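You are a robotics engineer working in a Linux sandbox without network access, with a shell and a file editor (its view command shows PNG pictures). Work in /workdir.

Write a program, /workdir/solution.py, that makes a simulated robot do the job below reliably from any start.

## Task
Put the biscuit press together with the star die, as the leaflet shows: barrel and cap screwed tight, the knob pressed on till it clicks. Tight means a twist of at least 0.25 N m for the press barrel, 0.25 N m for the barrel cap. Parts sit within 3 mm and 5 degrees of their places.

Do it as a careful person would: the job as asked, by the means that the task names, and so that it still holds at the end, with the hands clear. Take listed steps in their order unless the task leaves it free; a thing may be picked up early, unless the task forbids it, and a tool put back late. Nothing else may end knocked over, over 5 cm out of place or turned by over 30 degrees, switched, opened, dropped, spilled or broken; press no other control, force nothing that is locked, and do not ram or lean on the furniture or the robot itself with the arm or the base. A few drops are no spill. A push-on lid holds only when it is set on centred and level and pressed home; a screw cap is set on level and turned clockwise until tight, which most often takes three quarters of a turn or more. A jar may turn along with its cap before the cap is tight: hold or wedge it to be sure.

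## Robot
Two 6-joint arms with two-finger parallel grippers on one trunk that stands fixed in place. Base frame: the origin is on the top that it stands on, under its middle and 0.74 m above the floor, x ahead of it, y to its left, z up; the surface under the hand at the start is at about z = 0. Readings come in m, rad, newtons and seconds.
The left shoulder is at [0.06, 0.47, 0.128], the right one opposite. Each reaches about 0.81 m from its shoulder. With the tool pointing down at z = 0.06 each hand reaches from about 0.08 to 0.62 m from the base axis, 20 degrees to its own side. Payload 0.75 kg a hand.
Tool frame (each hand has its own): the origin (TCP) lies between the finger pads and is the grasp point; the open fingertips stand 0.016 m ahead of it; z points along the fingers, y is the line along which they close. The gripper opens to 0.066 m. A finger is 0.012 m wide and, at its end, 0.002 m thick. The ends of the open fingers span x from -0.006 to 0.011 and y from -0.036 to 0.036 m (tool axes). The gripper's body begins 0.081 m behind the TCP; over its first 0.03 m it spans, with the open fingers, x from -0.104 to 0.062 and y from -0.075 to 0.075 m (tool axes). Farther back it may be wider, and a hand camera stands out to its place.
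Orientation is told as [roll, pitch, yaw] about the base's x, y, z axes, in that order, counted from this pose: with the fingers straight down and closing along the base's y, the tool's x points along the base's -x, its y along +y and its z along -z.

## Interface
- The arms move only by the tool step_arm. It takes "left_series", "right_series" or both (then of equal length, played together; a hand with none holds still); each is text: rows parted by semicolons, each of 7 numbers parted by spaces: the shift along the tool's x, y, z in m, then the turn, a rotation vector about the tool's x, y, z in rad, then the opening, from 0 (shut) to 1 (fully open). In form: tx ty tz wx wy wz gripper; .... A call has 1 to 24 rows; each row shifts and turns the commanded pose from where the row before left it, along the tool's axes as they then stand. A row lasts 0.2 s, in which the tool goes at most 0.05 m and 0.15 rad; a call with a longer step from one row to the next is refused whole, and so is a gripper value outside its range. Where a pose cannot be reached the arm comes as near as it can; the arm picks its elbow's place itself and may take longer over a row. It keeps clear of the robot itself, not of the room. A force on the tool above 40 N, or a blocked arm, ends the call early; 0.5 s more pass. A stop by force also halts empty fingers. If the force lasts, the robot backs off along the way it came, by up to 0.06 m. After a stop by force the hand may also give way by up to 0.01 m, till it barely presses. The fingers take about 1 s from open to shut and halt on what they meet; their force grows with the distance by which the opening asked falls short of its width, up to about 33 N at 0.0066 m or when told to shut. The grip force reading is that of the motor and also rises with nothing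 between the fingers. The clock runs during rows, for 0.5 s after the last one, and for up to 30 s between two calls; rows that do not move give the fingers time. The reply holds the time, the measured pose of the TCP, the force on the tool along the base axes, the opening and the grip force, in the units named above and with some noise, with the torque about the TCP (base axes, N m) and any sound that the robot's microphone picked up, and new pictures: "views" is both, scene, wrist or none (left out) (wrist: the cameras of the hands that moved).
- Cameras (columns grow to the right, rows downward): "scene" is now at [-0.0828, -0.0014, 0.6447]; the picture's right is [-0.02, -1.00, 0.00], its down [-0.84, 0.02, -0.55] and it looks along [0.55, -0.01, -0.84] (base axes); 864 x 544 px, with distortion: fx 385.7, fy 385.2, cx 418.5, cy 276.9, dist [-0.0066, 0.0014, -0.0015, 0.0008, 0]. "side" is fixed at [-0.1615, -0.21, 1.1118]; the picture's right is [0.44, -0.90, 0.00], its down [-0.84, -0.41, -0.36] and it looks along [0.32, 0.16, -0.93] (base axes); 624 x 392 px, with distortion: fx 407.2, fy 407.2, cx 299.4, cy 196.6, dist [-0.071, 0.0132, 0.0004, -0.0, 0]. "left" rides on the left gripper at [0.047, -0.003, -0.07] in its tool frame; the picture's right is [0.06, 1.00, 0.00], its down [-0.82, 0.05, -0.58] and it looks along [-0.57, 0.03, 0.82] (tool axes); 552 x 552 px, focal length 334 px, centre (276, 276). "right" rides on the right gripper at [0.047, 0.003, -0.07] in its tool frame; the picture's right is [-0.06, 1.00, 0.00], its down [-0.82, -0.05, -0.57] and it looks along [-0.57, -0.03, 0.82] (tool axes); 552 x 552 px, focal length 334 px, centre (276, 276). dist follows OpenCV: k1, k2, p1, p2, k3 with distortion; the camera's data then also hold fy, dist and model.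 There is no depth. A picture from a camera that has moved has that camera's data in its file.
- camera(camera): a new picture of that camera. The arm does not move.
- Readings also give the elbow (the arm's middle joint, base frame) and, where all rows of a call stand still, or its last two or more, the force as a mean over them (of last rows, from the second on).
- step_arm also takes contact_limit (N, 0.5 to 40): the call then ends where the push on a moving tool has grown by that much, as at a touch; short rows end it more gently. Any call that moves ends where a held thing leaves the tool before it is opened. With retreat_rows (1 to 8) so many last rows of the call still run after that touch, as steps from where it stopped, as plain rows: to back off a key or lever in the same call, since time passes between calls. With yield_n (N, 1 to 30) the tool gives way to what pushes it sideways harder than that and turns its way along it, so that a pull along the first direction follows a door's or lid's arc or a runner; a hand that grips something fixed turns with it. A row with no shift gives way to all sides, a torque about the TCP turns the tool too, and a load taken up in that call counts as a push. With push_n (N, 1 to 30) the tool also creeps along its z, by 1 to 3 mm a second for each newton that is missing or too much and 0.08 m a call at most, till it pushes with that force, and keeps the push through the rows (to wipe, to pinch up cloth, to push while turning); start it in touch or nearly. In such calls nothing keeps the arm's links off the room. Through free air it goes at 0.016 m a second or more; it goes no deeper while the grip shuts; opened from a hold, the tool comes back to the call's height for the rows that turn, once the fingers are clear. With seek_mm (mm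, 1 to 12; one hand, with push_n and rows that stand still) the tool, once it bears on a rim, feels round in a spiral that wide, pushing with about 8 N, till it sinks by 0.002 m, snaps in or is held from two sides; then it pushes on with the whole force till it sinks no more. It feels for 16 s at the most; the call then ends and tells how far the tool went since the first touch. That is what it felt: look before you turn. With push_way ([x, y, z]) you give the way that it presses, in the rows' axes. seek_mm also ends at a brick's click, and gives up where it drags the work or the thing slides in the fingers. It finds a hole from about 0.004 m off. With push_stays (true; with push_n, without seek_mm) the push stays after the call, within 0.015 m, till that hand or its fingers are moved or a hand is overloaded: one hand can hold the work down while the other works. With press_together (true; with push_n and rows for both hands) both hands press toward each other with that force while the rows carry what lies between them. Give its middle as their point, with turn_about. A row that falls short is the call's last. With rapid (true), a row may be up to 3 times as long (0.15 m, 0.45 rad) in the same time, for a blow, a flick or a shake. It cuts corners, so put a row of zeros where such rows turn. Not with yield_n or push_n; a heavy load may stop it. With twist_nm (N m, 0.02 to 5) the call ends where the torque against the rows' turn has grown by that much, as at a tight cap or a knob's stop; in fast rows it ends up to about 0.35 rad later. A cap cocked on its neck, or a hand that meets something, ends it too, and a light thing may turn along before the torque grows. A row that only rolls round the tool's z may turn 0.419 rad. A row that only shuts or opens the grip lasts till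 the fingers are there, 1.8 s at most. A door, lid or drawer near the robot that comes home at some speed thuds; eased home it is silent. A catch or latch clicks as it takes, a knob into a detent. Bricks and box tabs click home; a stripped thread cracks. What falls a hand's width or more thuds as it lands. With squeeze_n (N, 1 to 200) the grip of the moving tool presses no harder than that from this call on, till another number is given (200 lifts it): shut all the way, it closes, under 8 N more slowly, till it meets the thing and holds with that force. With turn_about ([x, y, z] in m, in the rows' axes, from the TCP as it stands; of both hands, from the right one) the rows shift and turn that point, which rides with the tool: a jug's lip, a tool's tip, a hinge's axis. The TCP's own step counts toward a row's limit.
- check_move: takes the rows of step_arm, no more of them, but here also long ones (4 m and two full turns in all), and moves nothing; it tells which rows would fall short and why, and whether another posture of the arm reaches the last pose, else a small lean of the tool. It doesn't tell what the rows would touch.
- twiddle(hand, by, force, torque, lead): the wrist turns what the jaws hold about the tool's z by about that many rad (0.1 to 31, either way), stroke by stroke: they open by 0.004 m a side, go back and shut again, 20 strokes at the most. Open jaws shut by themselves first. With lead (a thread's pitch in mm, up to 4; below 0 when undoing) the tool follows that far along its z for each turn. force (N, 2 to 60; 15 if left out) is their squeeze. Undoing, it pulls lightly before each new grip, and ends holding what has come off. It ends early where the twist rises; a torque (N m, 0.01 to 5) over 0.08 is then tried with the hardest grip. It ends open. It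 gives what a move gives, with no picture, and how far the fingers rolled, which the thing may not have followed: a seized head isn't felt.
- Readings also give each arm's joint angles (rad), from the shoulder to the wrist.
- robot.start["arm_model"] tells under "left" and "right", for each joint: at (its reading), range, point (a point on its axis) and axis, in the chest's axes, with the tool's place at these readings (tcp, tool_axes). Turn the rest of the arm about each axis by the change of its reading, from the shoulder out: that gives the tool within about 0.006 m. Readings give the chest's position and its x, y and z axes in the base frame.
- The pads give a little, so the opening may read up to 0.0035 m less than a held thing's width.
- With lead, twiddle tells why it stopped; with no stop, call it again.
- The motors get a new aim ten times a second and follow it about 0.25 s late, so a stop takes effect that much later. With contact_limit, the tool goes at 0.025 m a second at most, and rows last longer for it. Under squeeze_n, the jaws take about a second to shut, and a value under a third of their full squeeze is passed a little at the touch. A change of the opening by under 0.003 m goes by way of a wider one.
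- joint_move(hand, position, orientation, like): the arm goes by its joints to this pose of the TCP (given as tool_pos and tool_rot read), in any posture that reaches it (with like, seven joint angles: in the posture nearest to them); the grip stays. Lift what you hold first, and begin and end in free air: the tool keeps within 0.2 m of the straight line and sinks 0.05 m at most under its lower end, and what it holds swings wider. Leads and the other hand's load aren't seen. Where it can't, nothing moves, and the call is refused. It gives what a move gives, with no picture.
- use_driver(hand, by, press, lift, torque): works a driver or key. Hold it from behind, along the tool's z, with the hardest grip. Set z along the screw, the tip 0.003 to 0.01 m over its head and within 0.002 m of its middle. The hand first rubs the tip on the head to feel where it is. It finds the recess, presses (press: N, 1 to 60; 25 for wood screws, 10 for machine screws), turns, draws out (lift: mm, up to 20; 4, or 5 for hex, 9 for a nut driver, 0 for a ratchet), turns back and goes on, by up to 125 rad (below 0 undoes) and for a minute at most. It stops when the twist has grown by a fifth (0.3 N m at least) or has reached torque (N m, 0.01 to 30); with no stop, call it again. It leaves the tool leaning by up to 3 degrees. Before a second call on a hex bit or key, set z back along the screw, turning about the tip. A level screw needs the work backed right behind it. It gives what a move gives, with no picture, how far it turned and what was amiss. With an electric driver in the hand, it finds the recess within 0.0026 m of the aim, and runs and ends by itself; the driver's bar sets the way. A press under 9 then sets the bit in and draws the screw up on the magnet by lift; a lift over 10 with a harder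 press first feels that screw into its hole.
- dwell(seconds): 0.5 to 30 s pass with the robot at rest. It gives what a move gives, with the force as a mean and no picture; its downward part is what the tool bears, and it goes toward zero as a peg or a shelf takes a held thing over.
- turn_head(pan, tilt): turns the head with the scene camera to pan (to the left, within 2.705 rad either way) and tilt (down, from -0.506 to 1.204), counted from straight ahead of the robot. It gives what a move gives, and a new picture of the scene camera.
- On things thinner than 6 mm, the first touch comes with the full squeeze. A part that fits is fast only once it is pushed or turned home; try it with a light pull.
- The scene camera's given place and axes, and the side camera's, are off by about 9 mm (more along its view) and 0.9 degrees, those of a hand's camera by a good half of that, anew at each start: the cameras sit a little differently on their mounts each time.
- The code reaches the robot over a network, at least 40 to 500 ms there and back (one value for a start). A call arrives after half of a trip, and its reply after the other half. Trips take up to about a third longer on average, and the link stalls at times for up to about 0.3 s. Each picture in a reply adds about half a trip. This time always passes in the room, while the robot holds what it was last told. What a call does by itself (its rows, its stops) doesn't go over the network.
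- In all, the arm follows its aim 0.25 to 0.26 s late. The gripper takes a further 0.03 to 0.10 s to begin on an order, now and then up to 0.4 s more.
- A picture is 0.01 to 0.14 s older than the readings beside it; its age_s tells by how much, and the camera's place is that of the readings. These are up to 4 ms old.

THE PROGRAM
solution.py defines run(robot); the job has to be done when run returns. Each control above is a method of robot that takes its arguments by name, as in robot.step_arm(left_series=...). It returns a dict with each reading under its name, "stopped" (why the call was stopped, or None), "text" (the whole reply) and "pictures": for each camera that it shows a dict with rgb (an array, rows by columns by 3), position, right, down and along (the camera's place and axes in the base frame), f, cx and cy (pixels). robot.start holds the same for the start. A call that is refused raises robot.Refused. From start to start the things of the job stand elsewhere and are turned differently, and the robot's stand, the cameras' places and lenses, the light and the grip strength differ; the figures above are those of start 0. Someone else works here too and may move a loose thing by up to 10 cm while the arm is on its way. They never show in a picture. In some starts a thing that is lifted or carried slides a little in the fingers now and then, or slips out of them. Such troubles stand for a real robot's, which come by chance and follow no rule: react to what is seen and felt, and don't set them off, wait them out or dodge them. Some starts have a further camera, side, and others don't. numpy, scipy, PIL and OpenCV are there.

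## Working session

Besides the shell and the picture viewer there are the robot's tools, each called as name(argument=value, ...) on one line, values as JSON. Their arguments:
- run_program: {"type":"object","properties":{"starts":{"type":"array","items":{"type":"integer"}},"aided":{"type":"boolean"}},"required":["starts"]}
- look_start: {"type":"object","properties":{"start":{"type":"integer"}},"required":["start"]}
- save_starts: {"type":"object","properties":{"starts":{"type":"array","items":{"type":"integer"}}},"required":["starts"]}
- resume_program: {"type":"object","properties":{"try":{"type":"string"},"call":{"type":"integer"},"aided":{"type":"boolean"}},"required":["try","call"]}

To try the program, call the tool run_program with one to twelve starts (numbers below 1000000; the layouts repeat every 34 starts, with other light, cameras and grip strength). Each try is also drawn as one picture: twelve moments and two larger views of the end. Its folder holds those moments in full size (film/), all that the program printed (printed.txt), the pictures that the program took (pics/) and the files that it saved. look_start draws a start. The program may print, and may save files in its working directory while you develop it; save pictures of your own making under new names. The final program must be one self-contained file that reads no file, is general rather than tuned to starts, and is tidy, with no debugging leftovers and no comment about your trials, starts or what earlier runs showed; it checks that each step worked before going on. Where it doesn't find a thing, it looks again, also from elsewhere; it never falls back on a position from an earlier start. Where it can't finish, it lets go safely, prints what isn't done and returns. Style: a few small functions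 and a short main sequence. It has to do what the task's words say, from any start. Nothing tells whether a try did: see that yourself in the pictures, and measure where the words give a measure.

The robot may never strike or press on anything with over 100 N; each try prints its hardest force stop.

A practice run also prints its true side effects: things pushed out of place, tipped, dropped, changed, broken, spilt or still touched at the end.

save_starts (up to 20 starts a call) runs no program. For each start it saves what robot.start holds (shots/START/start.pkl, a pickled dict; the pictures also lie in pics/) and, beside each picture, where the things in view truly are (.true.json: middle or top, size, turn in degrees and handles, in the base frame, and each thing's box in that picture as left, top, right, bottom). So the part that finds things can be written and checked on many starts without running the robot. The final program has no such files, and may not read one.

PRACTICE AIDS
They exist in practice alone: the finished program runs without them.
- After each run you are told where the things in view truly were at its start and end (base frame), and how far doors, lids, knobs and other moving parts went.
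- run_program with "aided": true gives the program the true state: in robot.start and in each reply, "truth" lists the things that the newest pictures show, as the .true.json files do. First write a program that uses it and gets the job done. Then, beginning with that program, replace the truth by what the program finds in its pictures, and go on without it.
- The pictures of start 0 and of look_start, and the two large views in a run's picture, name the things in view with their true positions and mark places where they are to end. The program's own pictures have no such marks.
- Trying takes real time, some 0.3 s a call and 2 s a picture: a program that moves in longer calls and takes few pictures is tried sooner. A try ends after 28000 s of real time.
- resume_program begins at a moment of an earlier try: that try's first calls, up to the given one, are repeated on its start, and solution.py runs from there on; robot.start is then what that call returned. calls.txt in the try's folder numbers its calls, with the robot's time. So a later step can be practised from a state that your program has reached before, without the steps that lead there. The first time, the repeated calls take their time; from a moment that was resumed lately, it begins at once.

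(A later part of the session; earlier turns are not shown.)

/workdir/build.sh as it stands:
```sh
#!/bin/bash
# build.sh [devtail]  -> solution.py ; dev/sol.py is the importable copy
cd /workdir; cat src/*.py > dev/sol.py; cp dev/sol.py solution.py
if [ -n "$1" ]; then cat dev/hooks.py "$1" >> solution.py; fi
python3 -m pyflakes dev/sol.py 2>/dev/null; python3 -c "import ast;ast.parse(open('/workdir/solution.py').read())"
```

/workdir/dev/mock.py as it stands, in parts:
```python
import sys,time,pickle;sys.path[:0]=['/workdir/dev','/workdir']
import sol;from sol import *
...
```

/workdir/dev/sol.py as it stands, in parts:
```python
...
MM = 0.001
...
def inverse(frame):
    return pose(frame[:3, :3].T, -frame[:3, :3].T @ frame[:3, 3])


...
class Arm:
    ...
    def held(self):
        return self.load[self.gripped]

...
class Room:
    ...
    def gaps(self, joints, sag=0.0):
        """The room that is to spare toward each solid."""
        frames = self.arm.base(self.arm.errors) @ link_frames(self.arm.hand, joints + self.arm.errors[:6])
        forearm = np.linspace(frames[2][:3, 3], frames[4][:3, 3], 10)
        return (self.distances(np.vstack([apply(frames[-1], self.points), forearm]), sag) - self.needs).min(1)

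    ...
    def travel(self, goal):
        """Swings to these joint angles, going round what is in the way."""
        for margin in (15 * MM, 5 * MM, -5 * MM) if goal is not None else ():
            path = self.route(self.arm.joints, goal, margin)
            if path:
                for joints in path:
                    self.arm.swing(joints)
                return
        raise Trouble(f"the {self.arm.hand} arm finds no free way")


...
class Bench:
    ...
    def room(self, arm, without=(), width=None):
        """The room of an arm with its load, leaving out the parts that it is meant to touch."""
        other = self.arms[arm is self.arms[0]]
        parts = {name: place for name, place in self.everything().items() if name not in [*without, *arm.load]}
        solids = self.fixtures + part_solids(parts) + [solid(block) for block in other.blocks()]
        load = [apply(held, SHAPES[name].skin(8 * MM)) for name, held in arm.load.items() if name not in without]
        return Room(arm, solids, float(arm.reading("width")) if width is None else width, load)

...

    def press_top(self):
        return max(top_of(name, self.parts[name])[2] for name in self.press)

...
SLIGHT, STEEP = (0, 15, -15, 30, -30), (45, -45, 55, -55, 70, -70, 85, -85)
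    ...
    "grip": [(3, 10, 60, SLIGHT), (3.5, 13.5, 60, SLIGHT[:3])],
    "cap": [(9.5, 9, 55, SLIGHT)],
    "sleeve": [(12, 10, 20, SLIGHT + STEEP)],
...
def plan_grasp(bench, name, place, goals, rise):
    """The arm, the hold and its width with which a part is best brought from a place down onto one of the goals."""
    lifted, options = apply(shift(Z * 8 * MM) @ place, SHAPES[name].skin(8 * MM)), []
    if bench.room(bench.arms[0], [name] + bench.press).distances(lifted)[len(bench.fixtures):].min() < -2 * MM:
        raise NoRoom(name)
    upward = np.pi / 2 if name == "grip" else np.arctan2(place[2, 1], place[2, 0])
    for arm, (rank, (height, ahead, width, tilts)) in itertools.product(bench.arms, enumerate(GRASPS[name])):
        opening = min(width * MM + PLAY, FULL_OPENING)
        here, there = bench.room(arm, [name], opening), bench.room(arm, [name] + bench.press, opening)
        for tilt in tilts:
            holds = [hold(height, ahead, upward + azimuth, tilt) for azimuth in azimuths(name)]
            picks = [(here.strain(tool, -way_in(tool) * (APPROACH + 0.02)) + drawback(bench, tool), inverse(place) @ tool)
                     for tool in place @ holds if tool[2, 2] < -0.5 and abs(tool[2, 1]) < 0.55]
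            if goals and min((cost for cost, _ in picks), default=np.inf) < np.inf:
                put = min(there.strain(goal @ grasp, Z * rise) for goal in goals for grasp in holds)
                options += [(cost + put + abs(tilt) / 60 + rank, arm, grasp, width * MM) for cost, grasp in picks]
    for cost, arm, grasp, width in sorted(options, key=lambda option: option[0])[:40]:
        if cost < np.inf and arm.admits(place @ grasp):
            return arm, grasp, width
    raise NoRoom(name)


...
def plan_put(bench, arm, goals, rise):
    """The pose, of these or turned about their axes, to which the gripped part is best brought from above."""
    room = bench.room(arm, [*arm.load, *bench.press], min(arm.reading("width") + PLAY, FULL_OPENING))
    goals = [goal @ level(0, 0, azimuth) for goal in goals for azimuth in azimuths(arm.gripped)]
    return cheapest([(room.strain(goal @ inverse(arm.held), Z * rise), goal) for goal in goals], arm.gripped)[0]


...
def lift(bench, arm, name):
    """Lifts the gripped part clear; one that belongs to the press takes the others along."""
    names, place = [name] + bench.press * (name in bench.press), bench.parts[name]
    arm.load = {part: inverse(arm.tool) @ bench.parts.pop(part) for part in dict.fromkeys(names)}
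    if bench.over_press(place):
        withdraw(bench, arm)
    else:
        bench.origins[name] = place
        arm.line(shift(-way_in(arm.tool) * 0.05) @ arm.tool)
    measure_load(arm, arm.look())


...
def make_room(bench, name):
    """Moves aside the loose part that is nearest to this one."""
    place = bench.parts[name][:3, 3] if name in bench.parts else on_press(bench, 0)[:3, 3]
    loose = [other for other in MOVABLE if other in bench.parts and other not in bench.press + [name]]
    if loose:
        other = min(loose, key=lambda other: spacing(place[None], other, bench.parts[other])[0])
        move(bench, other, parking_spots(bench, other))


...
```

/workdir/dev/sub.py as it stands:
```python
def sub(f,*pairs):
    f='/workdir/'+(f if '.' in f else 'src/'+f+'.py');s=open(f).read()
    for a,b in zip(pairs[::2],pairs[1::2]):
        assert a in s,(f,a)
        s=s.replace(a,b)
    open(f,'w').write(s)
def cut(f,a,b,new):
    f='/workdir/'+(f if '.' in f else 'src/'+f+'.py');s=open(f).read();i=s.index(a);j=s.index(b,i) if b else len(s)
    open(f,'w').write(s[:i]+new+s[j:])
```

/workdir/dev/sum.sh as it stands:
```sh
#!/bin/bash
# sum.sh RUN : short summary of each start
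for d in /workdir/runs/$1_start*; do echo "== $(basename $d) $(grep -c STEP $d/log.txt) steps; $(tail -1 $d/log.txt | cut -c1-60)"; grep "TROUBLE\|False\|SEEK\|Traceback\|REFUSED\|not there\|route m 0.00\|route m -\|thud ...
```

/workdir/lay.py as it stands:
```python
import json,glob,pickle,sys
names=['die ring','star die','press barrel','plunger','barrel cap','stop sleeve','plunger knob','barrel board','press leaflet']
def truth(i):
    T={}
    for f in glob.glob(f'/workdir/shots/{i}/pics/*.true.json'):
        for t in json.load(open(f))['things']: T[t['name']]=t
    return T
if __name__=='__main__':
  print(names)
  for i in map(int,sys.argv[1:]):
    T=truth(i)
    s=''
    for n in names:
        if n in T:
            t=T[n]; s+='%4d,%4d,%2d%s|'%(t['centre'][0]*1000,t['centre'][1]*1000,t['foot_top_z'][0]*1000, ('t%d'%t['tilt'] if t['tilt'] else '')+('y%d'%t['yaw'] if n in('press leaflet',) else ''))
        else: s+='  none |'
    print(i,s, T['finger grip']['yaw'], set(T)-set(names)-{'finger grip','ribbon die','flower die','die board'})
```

```bash
cd /workdir && dev/sum.sh 046 200 12; grep -n "STEP 8" -A75 runs/046_start81/log.txt | cut -c1-200
```

```text
== 046_start39 11 steps; 1093 1498 END cpu 162
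== 046_start42 11 steps; 1117 1640 END cpu 136
 672  992     SEEK moved [ 2.1  6.3 -3.3] F [-0.8 -3.  19.1]
 913 1372 !!!! TROUBLE the fingers did not close on the sleeve ['attempt', 'mount', 'put_on', 'fetch', 'take_hold', 'clasp']
 968 1444    not there: sleeve 11
== 046_start44 11 steps; 1029 1610 END cpu 163
== 046_start49 11 steps; 1098 1521 END cpu 178
== 046_start51 11 steps; 1122 1533 END cpu 144
 634  872 !!!! TROUBLE the fingers did not close on the cap ['attempt', 'mount', 'put_on', 'fetch', 'take_hold', 'clasp']
 691  944    not there: cap 11
== 046_start52 11 steps; 1032 1190 END cpu 145
== 046_start54 11 steps; 1171 1471 END cpu 174
 181  224 !!!! TROUBLE the ring is not where it was expected ['attempt', 'place_ring', 'move', 'fetch', 'take_hold', 'sight']
 242  300    not there: ring 11
== 046_start81 10 steps; 1250 1440 END cpu 213
 863 1044   ** REFUSED joint_move it found no way there; nothing moved {'hand': 'right', 'position': [0.015543109607536354, -0.495368373510061, 0.6202067048422676], 'orientation': [-2.3467039434771015
 863 1044 !!!! TROUBLE the right arm refused a move: it found no way there; nothing moved ['attempt', 'tighten_cap', 'travel', 'swing', 'call']
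 888 1068 !!!! TROUBLE there is no room to handle the sleeve ['move', 'fetch', 'plan_grasp', '__init__']
 941 1126    not there: sleeve 11
 972 1161   ** REFUSED joint_move it found no way there; nothing moved {'hand': 'right', 'position': [0.04987668635453303, -0.06516343871013941, 0.12624205040724007], 'orientation': [0.576445680400433
 972 1161 !!!! TROUBLE the right arm refused a move: it found no way there; nothing moved ['set_down', 'poise', 'come_over', 'travel', 'swing', 'call']
1166 1355 !!!! TROUBLE the plunger is not where it was expected ['attempt', 'mount', 'put_on', 'enter', 'sight']
1166 1355 !!!! TROUBLE there is no room to handle the sleeve ['free_hands', 'put_aside', 'set_down', 'plan_put', 'cheapest', '__init__']
1192 1381    not there: cap 1
1248 1440    not there: cap 11
1248 1440 !!!! TROUBLE the press has fallen over ['run', 'attempt', 'get_ready', 'right_press']
1249 1440 !!!! TROUBLE the press has fallen over ['run', 'attempt', 'get_ready', 'right_press']
225: 875 1061 STEP 8 put the sleeve on cpu 138
226- 876 1063 checkpoint call 876
227- 882 1068     not admitted left [-0.6 -0.1  2.7  1.5 -0.4  1.8]
228- 888 1068 !!!! TROUBLE there is no room to handle the sleeve ['move', 'fetch', 'plan_grasp', '__init__']
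229- 941 1126    not there: sleeve 11
230- 941 1126    search sleeve [ 222.7 -404.8    8.8] tilt [  0.8 -57.3]
231- 942 1126   grasp knob right tilt -15 roll 14 q [ 1.5  0.4  2.2  0.3 -0.5  0.1]
232- 951 1143     sight knob [130.9  31.4  10.9] tilt [-17.9 -51.5] moved [-0.3  0.9  0.4] share 0.96 
233- 967 1158     creep right left -0.2 miss [ 0.1 -0.   0.2] calls 11 F [ 0.7 -4.9  2.9] q [ 1.5  0.4  2.2  0.4 -0.5  0.1]
234- 968 1159     grip right w 32.0 gf 32.7 moved [-0.5  0.2 -0.5] F [-0.4 -5.7  2.9]
235- 971 1161     measure knob [140.2  25.1  45.7] tilt [-17.7 -51.1] moved [-0.7 -0.7 -0.1] share 0.87 
236- 972 1161   ** REFUSED joint_move it found no way there; nothing moved {'hand': 'right', 'position': [0.04987668635453303, -0.06516343871013941, 0.12624205040724007], 'orientation': [0.57644568040
237- 972 1161 !!!! TROUBLE the right arm refused a move: it found no way there; nothing moved ['set_down', 'poise', 'come_over', 'travel', 'swing', 'call']
238- 980 1172     measure knob [   0.6 -199.    25. ] tilt [-0.1 -0. ] moved [-0.1  0.1  0.3] share 0.85 
239- 989 1180     creep right left 2.1 miss [ 0.4  0.7 -2.1] calls 9 F [ 1.6 -3.  16.1] q [1.6 0.1 2.3 0.3 1.  0.9]
240- 990 1180     ease 16.1 -> -0.9 dz 0.5
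241- 991 1182     grip right w 45.9 gf 0.0 moved [ 0.1 -0.1  0.1] F [-0.2 -0.7 -1.5]
242- 998 1188     sight knob [   0.1 -204.2    0.1] tilt [-0.2  0.6] moved [ 0.5 -0.5 -1. ] share 0.95 
243-1002 1192     not admitted right [-0.4  0.1  2.6  0.6  1.2  0.8]
244-1003 1192     not admitted left [-0.6 -0.1  2.7  1.5 -0.4  1.8]
245-1011 1192   grasp sleeve right tilt -85 roll 15 q [ 0.2 -0.1  2.5  0.1  1.  -1.5]
246-1018 1205     sight sleeve [ 223.1 -405.3    9. ] tilt [  0.2 -57.3] moved [ 0.3 -0.6  0. ] share 0.90 
247-1033 1218     creep right left 3.1 miss [-1.9  0.1 -2.7] calls 10 F [ 3.8  0.1 15. ] q [ 0.2 -0.1  2.5  0.1  1.  -1.5]
248-1034 1219     ease 15.0 -> -5.2 dz 2.3
249-1035 1220     grip right w 18.9 gf 32.8 moved [ 0.1 -0.5  0.2] F [ 0.2 -0.5  1.1]
250-1038 1222     measure sleeve [ 229.7 -404.1   55.1] tilt [  0.6 -57.3] moved [-5.   0.5 -0.8] share 0.90 0.38 0.89 0.90
251-1047 1232     measure sleeve [101.5 -98.1  33.9] tilt [ -6.6 -56.9] moved [-0.  -0.4  0.3] share 0.90 
252-1057 1240     creep right left 0.5 miss [ 0.6 -0.7 -0.5] calls 10 F [-0.8 -0.7 15. ] q [ 1.4  0.2  2.1  0.   0.8 -0. ]
253-1058 1241     ease 15.0 -> 1.0 dz 0.3
254-1059 1242     grip right w 33.0 gf 0.0 moved [ 0.  -1.7 -0. ] F [-1.4 -1.6 -0.5]
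255-1066 1248     sight sleeve [ 104.1 -100.4    9.7] tilt [ -6.7 -56.9] moved [ 2.9 -1.6  0.3] share 0.93 
256-1070 1253   grasp sleeve right tilt 55 roll -15 q [1.3 0.1 2.5 1.6 0.3 1.6]
257-1078 1262     sight sleeve [103.7 -99.5   9.5] tilt [ -6.7 -56.9] moved [-0.4  0.9 -0.1] share 0.92 
258-1093 1277     creep right left 3.1 miss [-0.6  0.9 -3.1] calls 10 F [ 1.1 -2.6  7.4] q [1.3 0.  2.5 1.5 0.3 1.6]
259-1094 1278     grip right w 18.6 gf 32.9 moved [-0.4 -0.3 -1.6] F [-0.9  1.5  5. ]
260-1097 1280     measure sleeve [ 113.4 -106.3   44.5] tilt [ -6.1 -56.9] moved [-0.2  0.4 -0.4] share 0.82 
261-1097 1280     route m 0.015 3 ends 24 -25 come_over
262-1102 1289   ** joint_move ['the right wrist leant on something, up to 4 N']
263-1103 1290   ** step_arm ['the right wrist leant on something, up to 5 N']
264-1105 1292   ** step_arm ['the right wrist leant on something, up to 17 N']
265-1106 1293   ** dwell ['the right wrist leant on something, up to 4 N']
266-1107 1293     measure sleeve [ 101.4 -109.    27. ] tilt [ 0.1 -0.1] moved [-0.1  0.  -0.2] share 0.83 
267-1108 1294   ** step_arm ['the right wrist leant on something, up to 7 N']
268-1110 1296   ** step_arm ['the right wrist leant on something, up to 5 N']
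269-1116 1300     creep right left 1.5 miss [ 0.2 -0.4 -1.5] calls 9 F [ -3.9 -10.   10.4] q [ 1.1  0.6  1.6  0.6  1.6 -2.5]
270-1117 1301     ease 10.4 -> 0.9 dz 0.2
271-1118 1302     grip right w 32.8 gf 0.0 moved [ 0.1  0.  -0. ] F [-1.1 -1.5  0.2]
272-1119 1304     route m 0.015 1 ends -31 11 inspect
273-1127 1311     sight sleeve [ 100.9 -108.8    0. ] tilt [ 0.3 -0.2] moved [ 0.6  0.1 -0.2] share 0.71 0.71 0.71 0.71
274-1130 1316   grasp sleeve right tilt 0 roll 0 q [ 1.4  0.2  2.   0.   0.9 -1.9]
275-1139 1329     sight sleeve [ 100.9 -108.7   -0.3] tilt [ 0.1 -0.2] moved [-0.1  0.1 -0.3] share 0.96 
276-1155 1343     creep right left -0.4 miss [ 0.3 -0.6  0.4] calls 11 F [0.6 0.3 3.3] q [ 1.5  0.2  2.   0.   0.9 -1.9]
277-1156 1344     grip right w 18.5 gf 32.8 moved [ 0.  -0.3 -0.7] F [-1.3 -2.   5.9]
278-1159 1347     measure sleeve [ 100.1 -114.4   36.4] tilt [0.8 2.2] moved [-0.2  0.4 -0.1] share 0.79 
279-1163 1353     measure sleeve [196.1 -40.8 195.2] tilt [0.  0.6] moved [-0.1 -0.  -0.2] share 0.80 
280-1166 1355     measure sleeve [256.2 -40.5 195.2] tilt [0.1 1. ] moved [ 0.1 -0.  -0.1] share 0.84 
281-1166 1355     sight plunger [222.6 -13.9   8.2] tilt [0.2 0.4] moved [-4.6 -3.6 -0. ] share 0.15 0.15 0.24 0.41
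282-1166 1355 !!!! TROUBLE the plunger is not where it was expected ['attempt', 'mount', 'put_on', 'enter', 'sight']
283-1166 1355 !!!! TROUBLE there is no room to handle the sleeve ['free_hands', 'put_aside', 'set_down', 'plan_put', 'cheapest', '__init__']
284-1175 1366     measure sleeve [ 100.  -107.9   23.5] tilt [ 0.9 -0.2] moved [-0.   0.  -0.1] share 0.83 
285-1184 1373     creep right left 1.2 miss [-0.4  0.6 -1.2] calls 9 F [-0.4 -1.4  9.4] q [1.4 0.2 2.  0.  0.9 1.5]
286-1185 1374     ease 9.4 -> 1.1 dz -0.2
287-1186 1375     grip right w 32.9 gf 0.0 moved [-0.1 -0.3 -0. ] F [-0.4 -0.9  0.4]
288-1187 1376     route m 0.015 2 ends -1 165 park
289-1192 1381    not there: cap 1
290-1248 1440    not there: cap 11
291-1248 1440    search cap [380.4  81.3  15.4] tilt [-10.8   8.6]
292-1248 1440 !!!! TROUBLE the press has fallen over ['run', 'attempt', 'get_ready', 'right_press']
293-1249 1440 !!!! TROUBLE the press has fallen over ['run', 'attempt', 'get_ready', 'right_press']
294-1250 1440 !!!! TROUBLE the press has fallen over ['run', 'attempt', 'get_ready', 'right_press']
295-1250 1440 END cpu 213
```

View /workdir/runs/046_start81/film.png

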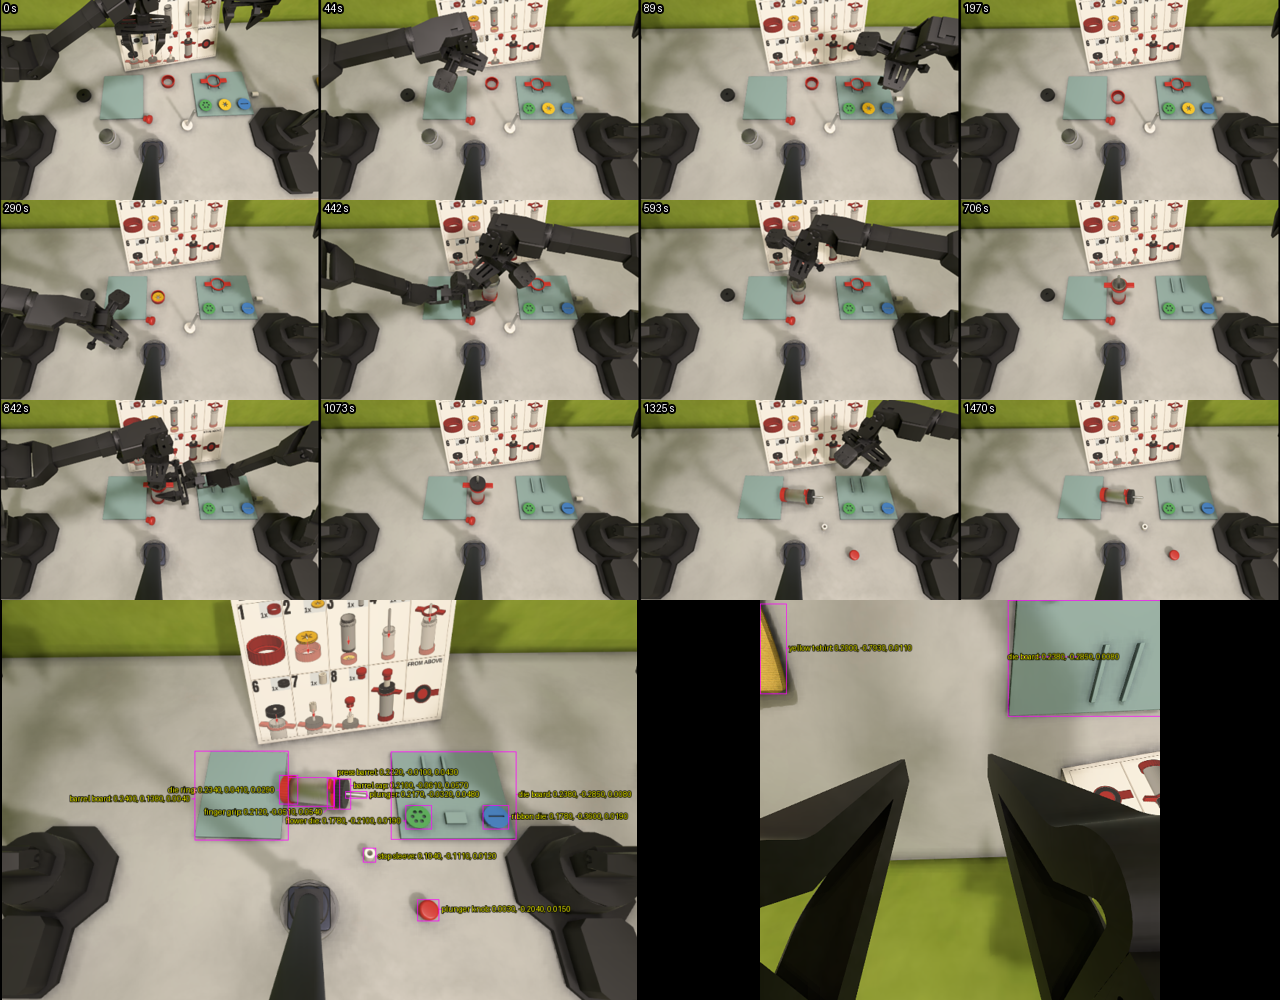

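```bash
cd /workdir && grep -n "STEP 7" -A62 runs/046_start49/log.txt | cut -c1-170; grep -n "STEP 6" -A30 runs/046_start42/log.txt | cut -c1-170; grep -h "leant\|touch\|bump" runs/04[0246]*/log.txt | grep -v "since the first" | cut -c1-120
```

```text
180: 727 1005 STEP 7 screw the cap tight cpu 146
181- 728 1010 checkpoint call 728
182- 733 1015   worker left [0. 0. 0.] [ 0.4  0.9 -0.1]
183- 741 1028     beside barrel [198.1   0.6   7.7] tilt [-0.2 -0.2] moved [ 0.8  0.2 -1.2] share 0.87 
184- 755 1042     creep right left 0.0 miss [ 0.  -0.  -0.2] calls 14 F [-2.  -6.   3.2] q [ 1.3  0.4  2.3  0.3 -1.  -0. ]
185- 756 1044     grip right w 46.3 gf 33.1 moved [ 0.2  0.7 -1. ] F [-3.  -5.2  4.4]
186- 766 1056     sight cap [197.9   1.5 115.6] tilt [-0.1  0.2] moved [0.7 1.2 0.2] share 0.82 
187- 783 1074     creep left left 0.3 miss [-0.1  0.1 -0.3] calls 12 F [ 0.5 -1.2  2.8] q [-1.3  0.5  1.2 -0.   1.4 -2.7]
188- 784 1076     grip left w 54.5 gf 33.0 moved [ 0.2 -0.  -0.4] F [-0.7  6.5  3.1]
189- 785 1077     ease 3.1 -> 0.9 dz 0.0
190- 786 1079      j5 -2.41 Mz 0.08 other -0.06 F [-0.7  4.7  3.1] [198.5   2.9 133.9] w 54.5
191- 787 1084      j5 -1.03 Mz 0.04 other -0.07 F [ 0.4 -0.3  3.3] [198.5   2.7 133.6] w 54.5
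192- 788 1090      j5 0.35 Mz 0.09 other -0.09 F [0.1 1.9 3.2] [198.    2.3 133.1] w 54.5
193- 789 1095      j5 1.73 Mz 0.09 other -0.08 F [-0.6  3.5 -0.6] [197.7   2.5 132.6] w 54.5
194- 790 1098      j5 2.52 Mz 0.06 other 0.01 F [0.5 2.5 4. ] [198.2   2.6 132.3] w 54.5
195- 791 1100     ease 4.0 -> -1.4 dz 0.0
196- 792 1101     grip left w 65.9 gf 0.0 moved [-0.6  0.9  1.4] F [-2.4 10.6 -3.4]
197- 804 1117     sight cap [198.3   2.1 114.4] tilt [-0.1  0.2] moved [ 0.5  0.5 -1.2] share 0.82 
198- 820 1135     creep left left 0.3 miss [ 0.5  0.7 -0.3] calls 11 F [-0.6 -2.1  3.5] q [-1.3  0.5  1.2 -0.   1.4 -2.7]
199- 821 1136     grip left w 54.9 gf 32.9 moved [ 0.4  0.2 -0.4] F [ 0.4 -3.   8.3]
200- 822 1137     ease 8.3 -> -3.9 dz -0.0
201- 823 1139      j5 -2.41 Mz 0.08 other -0.02 F [ 0.2 -2.1  2.4] [198.7   2.8 132.7] w 54.9
202- 824 1144      j5 -1.03 Mz 0.09 other -0.13 F [-0.7  3.4 -2.8] [198.8   2.3 132.6] w 54.9
203- 825 1150      j5 0.35 Mz 0.06 other 0.01 F [ 1.2 -6.1  3.6] [198.4   2.1 132.1] w 54.9
204- 826 1155      j5 1.74 Mz 0.06 other -0.02 F [-1.9  2.  -0.2] [198.4   2.4 131.7] w 54.9
205- 827 1158      j5 2.52 Mz 0.09 other -0.04 F [-0.8  1.6 -0.3] [198.5   2.8 131.5] w 54.9
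206- 828 1160     grip left w 66.2 gf 0.1 moved [ 0.4  0.1 -0.1] F [ 1.   1.9 -0.5]
207- 840 1176     sight cap [198.4   2.1 112.9] tilt [-0.1  0.2] moved [ 0.1 -0.  -1.5] share 0.73 0.73 0.76 0.77
208- 856 1195     creep left left -0.0 miss [ 0.4 -0.1  0. ] calls 11 F [ 1.1 -2.9  4.3] q [-1.3  0.5  1.2 -0.   1.4 -2.7]
209- 857 1197     grip left w 54.3 gf 32.8 moved [ 0.6 -0.1 -0.7] F [-0.3  4.6  2.6]
210- 858 1198      j5 -2.41 Mz 0.06 other -0.03 F [-0.7  4.9 -0.1] [199.    3.4 130.6] w 54.3
211- 859 1204      j5 -1.03 Mz 0.04 other -0.05 F [-1.2  5.8  0.4] [198.6   2.6 130.2] w 54.2
212- 860 1209      j5 0.36 Mz 0.08 other 0.01 F [-1.1  0.3  2.8] [197.8   2.2 129.7] w 54.3
213- 861 1215      j5 1.74 Mz 0.09 other -0.05 F [-3.   8.2  0.3] [197.5   2.6 129.4] w 54.2
214- 862 1218      j5 2.51 Mz 0.05 other -0.05 F [ 1.6 -5.1  7.9] [197.8   3.  129.2] w 54.2
215- 863 1219     ease 7.9 -> -3.3 dz -0.0
216- 864 1220     grip left w 66.1 gf 0.2 moved [-0.3  0.3 -0.2] F [-1.6  3.6 -2. ]
217- 876 1237     sight cap [198.3   1.9 111.1] tilt [-0.1  0.2] moved [-0.1 -0.2 -1.8] share 0.75 0.75 0.78 0.79
218- 893 1256     creep left left -1.9 miss [ 0.8 -0.3  1.9] calls 12 F [ 1.1 -2.8  3.7] q [-1.3  0.5  1.2 -0.   1.4 -2.7]
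219- 894 1258     grip left w 57.3 gf 33.0 moved [ 0.  -0.3 -2.1] F [-1.2  4.4  0.9]
220- 895 1260      j5 -2.41 Mz 0.09 other -0.03 F [-0.9  0.2  2.6] [197.8   3.  125.6] w 57.3
221- 896 1265      j5 -1.02 Mz 0.02 other 0.03 F [-0.7  5.8  0.5] [198.2   3.6 125.7] w 57.3
222- 897 1267   ** step_arm ['stopped in row 4 (left hand): the torque grew by the amount asked; the commanded pose is now the measured one']
223- 897 1267      j5 -0.89 Mz -0.10 other 0.05 F [-0.3 -3.8  2.5] [197.6   3.1 126.1] w 54.4
224- 898 1268      j5 -0.87 Mz 0.13 other -0.06 F [-1.  -2.5  2.6] [197.7   3.1 126.1] w 54.4
225- 899 1269      j5 -0.85 Mz 0.16 other -0.06 F [ 0.4 -2.1  2.5] [197.7   3.1 126.1] w 54.4
226- 900 1270      j5 -0.81 Mz 0.22 other -0.09 F [-0.2 -1.8  1.3] [197.7   3.1 126.1] w 54.4
227- 901 1271      j5 -0.78 Mz 0.22 other -0.10 F [-0.1 -1.1  1.1] [197.8   3.2 126.1] w 54.4
228- 902 1272      j5 -0.75 Mz 0.21 other -0.11 F [ 1.  -1.8  1.6] [197.8   3.2 126.1] w 54.4
229- 903 1272      j5 -0.72 Mz 0.16 other -0.12 F [-0.2 -1.4  2.3] [197.9   3.2 126. ] w 54.4
230- 904 1274      j5 -0.70 Mz 0.24 other -0.16 F [ 0.5 -2.1  2.2] [197.9   3.2 126. ] w 54.4
231- 905 1274      j5 -0.67 Mz 0.20 other -0.13 F [ 0.9 -1.8  2.3] [198.    3.3 126. ] w 54.4
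232- 906 1275      j5 -0.64 Mz 0.21 other -0.15 F [ 0.  -1.8  2. ] [198.    3.3 126. ] w 54.4
233- 907 1276      j5 -0.61 Mz 0.23 other -0.14 F [ 0.  -2.3  2.1] [198.    3.3 126. ] w 54.4
234- 908 1283      j5 0.77 Mz 0.22 other -0.20 F [ 0.9 -4.5  1.7] [199.3   4.  126.1] w 54.4
235- 909 1285   ** step_arm ['stopped in row 5 (left hand): the torque grew by the amount asked; the commanded pose is now the measured one']
236- 909 1285      j5 1.03 Mz -0.27 other 0.20 F [ 1.6 -1.9  3.5] [199.6   4.  126.1] w 54.4
237- 910 1286      j5 1.02 Mz 0.19 other -0.15 F [ 0.8 -1.7  3.5] [199.6   4.  126.1] w 54.4
238- 911 1287      j5 1.04 Mz 0.30 other -0.19 F [ 0.2 -3.4  2.5] [199.7   4.1 126.1] w 54.4
239- 912 1288      j5 1.08 Mz 0.24 other -0.25 F [ 0.6 -2.7  2.4] [199.8   4.  126.1] w 54.4
240- 913 1289      j5 1.11 Mz 0.19 other -0.17 F [ 0.4 -2.8  1.8] [199.8   4.  126.1] w 54.4
241- 914 1290      j5 1.15 Mz 0.21 other -0.19 F [ 0.9 -2.6  1.7] [200.    3.8 126. ] w 54.4
242- 915 1291      j5 1.18 Mz 0.19 other -0.12 F [ 1.3 -1.9  2.7] [200.    3.8 126. ] w 54.4
152: 596  872 STEP 6 set the cap on cpu 85
153- 597  876 checkpoint call 597
154- 603  882   grasp cap left tilt 0 roll 0 q [-1.2  0.   2.3  0.   0.7 -0.2]
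155- 612  896     sight cap [159.7 212.7  -0.1] tilt [0.1 0.1] moved [ 0.4 -0.1 -0.1] share 0.83 
156- 629  916     creep left left -0.8 miss [-0.7  0.1  0.8] calls 12 F [1.  0.4 4.5] q [-1.2  0.   2.3 -0.   0.7 -0.2]
157- 630  918     grip left w 54.0 gf 33.3 moved [-0.1  0.2 -0.2] F [0.7 0.4 6.3]
158- 633  922     measure cap [158.6 218.5  38.9] tilt [ 0.7 -1.9] moved [0.5 0.8 0.5] share 0.75 0.75 0.77 0.78
159- 640  934     measure cap [172.5 -28.4 195.8] tilt [ 0.2 -0.7] moved [ 0.3  0.3 -0.2] share 0.77 0.77 0.76 0.76
160- 643  939     measure cap [171.4  29.3 181.5] tilt [ 0.5 -2.8] moved [ 0.1  0.1 -0.2] share 0.75 0.75 0.76 0.76
161- 643  939     sight barrel [141.1  -0.4   9. ] tilt [-0.1  0.2] moved [-0.1 -1.2 -0.1] share 0.88 
162- 643  939     sight plunger [140.9   0.2   8.8] tilt [0.  0.3] moved [ 0.   1.1 -0. ] share 0.91 
163- 650  950     measure cap [140.2  -0.4 174.4] tilt [ 0.1 -0.8] moved [-0.1 -0.1  0.2] share 0.75 0.75 0.76 0.75
164- 660  963     creep left left -0.4 miss [-0.  -0.1  0.4] calls 10 F [ 0.  -8.1  3.6] q [-1.4  0.4  1.2 -0.   1.5 -1.7]
165- 660  963     ERR cap [-0.7  1.   0.2] tool [ 0.3  1.1 -0.2] abs [-6.7  0.5  0.4] [-6.1 -0.5  0.3]
166- 671  975     creep left left 3.1 miss [-0.1  0.3 -3.1] calls 11 F [ 0.5 -4.8 12.5] q [-1.4  0.4  1.3 -0.   1.4 -1.7]
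167- 672  992   ** step_arm ['the left tool went since the first touch: [0.0021, 0.0063, -0.0034]']
168- 672  992     SEEK moved [ 2.1  6.3 -3.3] F [-0.8 -3.  19.1]
169- 673  993     ease 19.1 -> -1.1 dz 0.0
170- 674  994     grip left w 66.0 gf 0.0 moved [ 1.7  1.2 -2.2] F [-1.   3.   0.1]
171- 684 1007     sight cap [144.1   4.3 116.2] tilt [0. 0.] moved [ 0.6 -0.7 -0.8] share 0.83 
172- 684 1007     sight cap [144.1   4.3 115.9] tilt [0.5 0.1] moved [ 0.1 -0.  -1. ] share 0.85 
173- 684 1007    SITS cap True
174- 684 1007 STEP 7 screw the cap tight cpu 100
175- 685 1010 checkpoint call 685
176- 690 1016   worker right [0. 0. 0.] [-0.  -1.  -0.1]
177- 697 1028     beside barrel [143.2   5.1   9.3] tilt [0.1 0.1] moved [-0.7  0.8  0.3] share 0.87 
178- 711 1044     creep left left -1.2 miss [-0.3  1.1  0.8] calls 14 F [-0.9  6.7  4.1] q [-1.3  0.4  2.4  0.4 -1.1 -0.1]
179- 712 1045     grip left w 45.9 gf 32.6 moved [ 0.  -0.5 -0.6] F [-0.5  5.2  4.2]
180- 722 1058     sight cap [144.1   2.9 116.3] tilt [0.5 0.1] moved [ 0.  -1.4  0.3] share 0.77 0.77 0.79 0.78
181- 738 1079     creep right left -0.1 miss [-0.1  0.   0.1] calls 11 F [0.5 0.1 2.7] q [ 1.4  0.5  1.3  0.   1.5 -2.7]
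182- 739 1081     grip right w 54.8 gf 33.1 moved [ 0.2  0.  -0.2] F [0.7 0.1 5.6]
1102 1289   ** joint_move ['the right wrist leant on something, up to 4 N']
1103 1290   ** step_arm ['the right wrist leant on something, up to 5 N']
1105 1292   ** step_arm ['the right wrist leant on something, up to 17 N']
1106 1293   ** dwell ['the right wrist leant on something, up to 4 N']
1108 1294   ** step_arm ['the right wrist leant on something, up to 7 N']
1110 1296   ** step_arm ['the right wrist leant on something, up to 5 N']
```

```bash
cd /workdir && sed -n 243,290p runs/046_start49/log.txt | cut -c1-150; for r in 044 046; do for d in runs/${r}_start*; do echo -n "$(basename $d): "; awk '/STEP 7/{f=1} /STEP 8/{f=0} f&&/creep/&&!/calls 1[34] .*-1\.[0-9] /{printf "L%s ",$6} f&&/grip/&&$6>50&&$6<62{printf "w%s,%s | ",$6,$(NF-4) $(NF-5)}' $d/log.txt; echo; done; done | cut -c1-250
```

```text
 916 1292      j5 1.21 Mz 0.22 other -0.13 F [ 1.5 -8.7  5.3] [200.    3.7 126. ] w 54.4
 917 1293      j5 1.24 Mz 0.20 other -0.22 F [-0.7  2.6 -2.5] [200.    3.7 126. ] w 54.4
 918 1294      j5 1.27 Mz 0.18 other -0.18 F [-1.3  3.8 -3.8] [200.1   3.7 126.1] w 54.4
 919 1295      j5 1.29 Mz 0.23 other -0.18 F [ 0.8 -0.3 -1.9] [200.1   3.7 126. ] w 54.4
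 920 1302   ** step_arm ['stopped in row 18 (left hand): the torque grew by the amount asked; the commanded pose is now the measured one']
 920 1302      j5 2.29 Mz -0.40 other 0.32 F [ 1.6 -2.7  0.6] [200.2   3.4 126.3] w 54.2
 921 1303      j5 2.28 Mz 0.01 other 0.05 F [-1.   1.5 -2.1] [200.2   3.4 126.3] w 54.2
 922 1304      j5 2.29 Mz 0.38 other -0.27 F [ 0.8 -2.7  1.1] [200.4   3.3 126.2] w 54.2
 923 1305      j5 2.31 Mz 0.40 other -0.38 F [ 0.7 -2.4  0.8] [200.7   3.3 126.2] w 54.2
 924 1306      j5 2.34 Mz 0.49 other -0.38 F [-1.7  3.1 -2.8] [200.7   3.3 126.2] w 54.2
 925 1307      j5 2.37 Mz 0.51 other -0.40 F [-1.5  3.3 -2.9] [200.8   3.2 126.2] w 54.2
 926 1308      j5 2.39 Mz 0.53 other -0.45 F [-1.4  3.2 -2.8] [200.8   3.2 126.3] w 54.2
 927 1309     grip left w 66.1 gf 0.0 moved [-0.1  0.5  0. ] F [-0.3  2.5 -0.3]
 929 1312     grip right w 66.2 gf 0.1 moved [0.1 0.2 0.9] F [0.9 0.3 1.1]
 948 1339     sight cap [199.6   3.9 110.1] tilt [-0.1  0.1] moved [ 1.2  2.  -1. ] share 0.73 0.73 0.78 0.78
 948 1339     sight cap [199.7   3.9 109.8] tilt [-0.4 -0.2] moved [ 0.1 -0.  -0.5] share 0.78 0.78 0.79 0.78
 948 1339    SITS cap True
 948 1339 STEP 8 put the sleeve on cpu 160
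 949 1344 checkpoint call 949
 955 1349   grasp sleeve right tilt 0 roll 0 q [0.4 0.3 1.9 0.1 1.  0.6]
 962 1360     sight sleeve [ 417.6 -295.2   -0.3] tilt [-0.6  0.2] moved [0.8 0.2 0.5] share 0.87 
 978 1378     creep right left -1.3 miss [0.6 0.7 1.3] calls 11 F [-1.7 -0.4  2.4] q [0.4 0.3 1.9 0.1 1.  0.6]
 979 1379     grip right w 18.4 gf 33.0 moved [ 0.3 -0.1 -0.5] F [-5.5 -0.8  1.9]
 982 1382     measure sleeve [ 413.9 -298.9   36.1] tilt [1.1 1.2] moved [ 0.2 -1.   0.2] share 0.82 
 987 1389     measure sleeve [170.6 -58.  196.3] tilt [-0.4  1.1] moved [-0.3  0.1 -0.2] share 0.82 
 990 1392     measure sleeve [171.1   2.4 195.1] tilt [-0.6  1. ] moved [ 0.  -0.1 -0. ] share 0.83 
 990 1392     sight plunger [199.8   3.5   9.3] tilt [ 0.1 -0.1] moved [ 0.2 -0.6  0.1] share 0.90 
 996 1400     measure sleeve [202.2   3.8 175.8] tilt [-0.3  0.8] moved [ 0.3 -0.   0.2] share 0.81 
1002 1406     creep right left -0.3 miss [ 0.7 -0.4  0.3] calls 6 F [ 3.4 10.1  3. ] q [ 1.2  0.5  1.   0.1  1.7 -1.7]
1002 1406     ERR sleeve [ 0.2  0.6 -1. ] tool [ 0.1 -0.6  1. ] abs [-0.9 -0.1 -0.2] [-1.1 -0.6  0.8]
1014 1418     creep right left 0.3 miss [-0.3 -0.9 -0.3] calls 12 F [ 2.8 10.5  8.9] q [ 1.2  0.5  1.1  0.1  1.6 -1.7]
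1015 1418     ease 8.9 -> 1.5 dz 0.1
1016 1420     grip right w 32.3 gf 0.1 moved [-0.5 -1.3 -0. ] F [ 0.9 -0.4 -0.8]
1024 1429     sight cap [200.2   3.2 109.5] tilt [-0.4 -0.2] moved [ 0.5 -0.7 -0.3] share 0.80 
1024 1429     sight sleeve [199.2   3.1 125.8] tilt [ 0.2 -0.1] moved [-0.9 -0.1  0.3] share 0.89 
1024 1429    SITS sleeve True
1024 1429 STEP 9 press the knob on cpu 167
1025 1431 checkpoint call 1025
1031 1436   grasp knob right tilt 15 roll 0 q [ 0.9  0.6  1.4  0.4  1.1 -1.3]
1039 1451     sight knob [330.4 -23.7  -0. ] tilt [-0.6 -0.3] moved [ 1.  -0.4  0.5] share 0.81 
1055 1469     creep right left -0.1 miss [-0.4  0.1  0.1] calls 11 F [1.4 0.4 3.5] q [ 0.9  0.6  1.4  0.4  1.1 -1.3]
1056 1470     grip right w 32.2 gf 32.9 moved [-0.2  0.1 -0.1] F [ 0.3 -1.6  5. ]
1059 1473     measure knob [326.7 -28.8  26.5] tilt [1.4 1.4] moved [ 0.5 -0.5  0.1] share 0.87 
1063 1478     measure knob [231.4   3.3 178.2] tilt [1.1 2.6] moved [ 0.  -0.  -0.1] share 0.80 
1067 1482     measure knob [170.5  31.  194.5] tilt [0.6 1.2] moved [-0.  -0.1  0.1] share 0.82 
1067 1482     sight plunger [199.6   3.4   9.3] tilt [ 0.1 -0. ] moved [-0.6  0.3 -0. ] share 0.71 0.71 0.80 0.76
1073 1490     measure knob [199.9   3.5 181.4] tilt [0.1 0. ] moved [ 0.  0. -0.] share 0.80 
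1083 1501     creep right left -2.1 miss [-0.2  0.5  2.1] calls 10 F [0.  3.  4.1] q [ 1.2  0.3  1.4  0.1  1.3 -0.1]
044_start35: L-0.6 w54.4,F-1.1] | L-0.1 w54.9,-0.3]-0. | L0.2 w55.0,-0.3]0.3 | L-0.9 w53.9,-0.8]0.4 | 
044_start36: L-3.3 L-0.4 w53.8,F-1.6] | w54.7,-0.4]0.1 | L-1.5 w55.0,-0.7]0.3 | L0.3 w54.5,F-0.4] | 
044_start37: L0.0 w54.2,-1.2]0.3 | L-1.2 w53.8,F-1.1] | L-0.2 w54.9,F-0.8] | L-0.3 w54.6,F-1.1] | 
044_start38: L0.2 w54.7,F-1.3] | L-0.2 w54.0,-0.5]0.2 | L-0.8 w54.8,-0.4]0.1 | L0.3 w54.7,-0.6]0.1 | 
044_start40: L-0.6 L-1.8 w54.9,-0.4]0. | L0.0 w54.4,F-0.3] | L-0.4 w53.9,-0.4]0. | L0.3 w54.6,-1.5]0.9 | 
044_start47: L0.3 w54.9,-0.2]0. | L-0.7 w54.8,F-0.4] | L-1.0 w54.1,F-1.5] | L-0.6 w54.6,-0.3]-0.3 | 
044_start48: L-1.1 w54.2,-1.1]-0.1 | L-0.1 w54.9,-0.4]0.4 | L-0.3 w54.7,-0.3]0.9 | L-0.6 w55.1,-0.4]0.8 | 
044_start50: L0.0 w55.1,-0.4]-0.1 | L-0.7 w54.9,-1.5]0.2 | L-0.4 w54.3,-0.3]0.4 | L0.2 w54.7,-1.2]-0.1 | 
046_start39: L0.1 w54.9,F-0.9] | L-0.0 w54.8,-0.7]-0.5 | L-0.6 w54.0,-0.2]-0.1 | L-0.4 w54.6,[F | w61.9,]-0. | 
046_start42: L-0.1 w54.8,-0.2]0. | L-0.5 w54.7,-0.2]0.1 | L-1.6 w54.2,-0.4]0.1 | L-0.0 w54.6,F-0.2] | 
046_start44: L-0.2 w54.1,-1.1]0.4 | L0.1 w54.8,-0.6]0.2 | L0.2 w54.8,-0.3]-0. | L-0.3 w54.1,F-0.3] | 
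046_start49: L0.0 L0.3 w54.5,-0.4]-0. | L0.3 w54.9,F-0.4] | L-0.0 w54.3,-0.7]-0.1 | L-1.9 w57.3,-2.1]-0.3 | 
046_start51: L0.3 w55.0,-0.5]0.2 | L0.1 w53.9,-0.3]-0.2 | L-0.1 w54.6,-0.2]0.1 | L0.3 w54.6,F-0.2] | 
046_start52: w54.9,F] | L-0.6 w54.7,-1.1]0.1 | L-1.7 w54.6,-0.3]0.1 | L-1.4 w54.9,-0.6]-0. | 
046_start54: L-0.6 w54.7,F-0.6] | L0.3 w54.2,F-0.4] | L-1.2 w54.2,-0.3]-0.2 | L-0.3 w54.7,F-0.2] | 
046_start81: L-0.1 w54.8,F-0.3] | L-1.1 w54.4,-1.7]-0. | L-0.5 w54.6,F] | L-1.1 w54.8,[F | 
```

```bash
cd /workdir && export OMP_NUM_THREADS=1 OPENBLAS_NUM_THREADS=1 && cat > /tmp/p.py <<'EOF'
import sys;sys.path.insert(0,'/workdir/dev')
from sub import *
sub('i_plan','''        here, there = bench.room(arm, [name], opening), bench.room(arm, [name] + bench.press, opening)
''','''        here, there = bench.room(arm, [name], opening), bench.room(arm, bench.unit_of(name), opening)
''','''    room = bench.room(arm, [*arm.load, *bench.press], min(''','''    room = bench.room(arm, arm.load, min(''',
'"cap": [(9.5, 9, 55, SLIGHT)]','"cap": [(11.5, 9, 55, SLIGHT)]')
sub('h_bench','''    def press_top(self):''','''    def unit_of(self, name):
        """A part and those that come along when it is lifted."""
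        return [name] + [other for other in self.press if name in self.press and other != name]

    def press_top(self):''')
sub('j_moves','''    names, place = [name] + bench.press * (name in bench.press), bench.parts[name]
    arm.load = {part: inverse(arm.tool) @ bench.parts.pop(part) for part in dict.fromkeys(names)}
''','''    place = bench.parts[name]
    arm.load = {part: inverse(arm.tool) @ bench.parts.pop(part) for part in bench.unit_of(name)}
''','''"""Lifts the gripped part clear; one that belongs to the press takes the others along."""''','''"""Lifts the gripped part clear and measures how it is held."""''')
sub('e_room','''        for margin in (15 * MM, 5 * MM, -5 * MM) if goal is not None else ():
''','''        for margin in (15 * MM, 5 * MM, -5 * MM) if goal is not None and self.gaps(goal).min() > -6 * MM else ():
''')
EOF
python3 /tmp/p.py && ./build.sh dev/none.py && (timeout 570 python3 dev/mock.py 13 16 19 23 21 22 24 > dev/m1.txt 2>&1 & timeout 570 python3 dev/mock.py -13 -16 14 25 28 29 32 > dev/m2.txt 2>&1; wait; cat dev/m1.txt dev/m2.txt)
```

```text
13 site [230. -10.   0.] ring:r t0 c47 | die:r t0 c16 | barrel:l t0 c65 | TURN r | plunger:r t15 c109 | grip:r t0 c5 | cap:l t0 c60 | TURN l | sleeve:r t55 c7 | sleeve:r t0 c76 | knob:r t30 c3 | knob:r t15 c71 calls 775 pics 88 cpu 75
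16 site [150.   0.   0.] plunger:l t0 c123 | ring:r t0 c46 | die:r t0 c16 | barrel:l t0 c79 | TURN r | plunger:l t15 c121 | grip:r t0 c5 | cap:l t0 c60 | TURN r | sleeve:r t0 c23 | knob:r t-45 c13 | knob:l t15 c18 calls 762 pics 88 cpu 74
19 site [170.   0.   0.] ring:l t0 c56 | die:r t0 c16 | barrel:l t0 c79 | TURN l | plunger:l t-70 c31 | grip:r t0 c5 | cap:l t0 c6 | TURN r | sleeve:r t0 c13 | knob:l t15 c39 calls 657 pics 76 cpu 56
23 site [130. -30.   0.] ring:l t0 c40 | die:r t0 c16 | barrel:l t0 c49 | TURN r | plunger:l t-70 c34 | grip:r t0 c5 | cap:l t-15 c11 | TURN r | sleeve:r t-15 c9 | knob:l t15 c19 calls 665 pics 76 cpu 55
21 site [140. -10.   0.] barrel:l t15 c54 | ring:r t0 c48 | die:r t0 c16 | barrel:l t0 c78 | TURN l | plunger:l t15 c114 | grip:r t0 c5 | cap:r t0 c19 | TURN l | sleeve:r t-15 c6 | knob:l t15 c18 calls 728 pics 82 cpu 72
22 site [120. -20.   0.] ring:l t0 c18 | die:r t0 c16 | barrel:l t0 c79 | TURN l | plunger:l t15 c124 | grip:r t0 c6 | cap:l t0 c26 | TURN r | sleeve:r t0 c13 | knob:r t15 c32 calls 657 pics 76 cpu 55
24 site [160.   0.   0.] ring:r t0 c50 | die:r t0 c16 | barrel:l t0 c79 | TURN r | plunger:l t15 c116 | grip:r t0 c5 | cap:r t0 c33 | TURN l | sleeve:r t0 c18 | knob:l t15 c19 calls 651 pics 76 cpu 58
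-13 site [230. -10.   0.] ring:r t0 c47 | die:r t0 c16 | barrel:l t0 c65 | TURN r | plunger:r t15 c109 | grip:r t0 c5 | cap:l t0 c60 | TURN l | sleeve:r t55 c7 | sleeve:r t0 c76 | knob:l t55 c5 | knob:l t15 c18 calls 772 pics 88 cpu 72
-16 site [150.   0.   0.] plunger:l t0 c123 | ring:r t0 c46 | die:r t0 c16 | barrel:l t0 c79 | TURN l | plunger:l t15 c121 | grip:r t0 c5 | cap:l t0 c60 | TURN r | sleeve:r t0 c23 | knob:l t-85 c5 | knob:l t-45 c3 | knob:l t15 c36 calls 806 pics 94 cpu 86
14 site [260.   0.   0.] ring:l t0 c43 | die:r t0 c16 | barrel:l t55 c33 | [m15 n3 -1 33 inspect] | TURN r | plunger:l t15 c115 | grip:r t0 c5 | cap:l t-15 c17 | TURN r | sleeve:r t-45 c3 | sleeve:r t0 c33 | knob:l t15 c30 calls 709 pics 82 cpu 61
25 site [160.   0.   0.] Mishap: there is no room to handle the barrel.
ring:l t0 c68 | die:r t0 c16 | knob:l t15 c11 | barrel:l t-55 c15 | [m15 n3 -1 33 inspect] | TURN l | plunger:l t15 c131 | grip:r t0 c5 | cap:l t0 c7 | TURN r | sleeve:r t0 c55 | knob:l t15 c52 calls 710 pics 82 cpu 65
28 site [140.  20.   0.] ring:r t0 c5 | [m15 n3 -5 29 come_over] | die:r t0 c11 | barrel:r t-30 c20 | TURN r | plunger:r t15 c107 | grip:r t0 c5 | cap:l t0 c56 | TURN l | sleeve:r t0 c13 | knob:l t15 c28 calls 678 pics 76 cpu 53
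29 site [130.   0.   0.] ring:r t0 c19 | die:r t0 c16 | barrel:r t55 c25 | [m15 n3 -1 19 inspect] | TURN r | plunger:l t-15 c87 | grip:r t0 c5 | cap:l t0 c12 | TURN r | sleeve:r t0 c38 | knob:l t15 c42 calls 661 pics 76 cpu 52
32 site [130.  20.   0.] ring:r t0 c18 | die:r t0 c16 | barrel:r t85 c2 | [m15 n3 -0 24 inspect] | TURN l | plunger:r t15 c107 | grip:r t0 c5 | cap:l t0 c46 | TURN l | sleeve:r t-15 c18 | knob:l t15 c19 calls 671 pics 76 cpu 53
```

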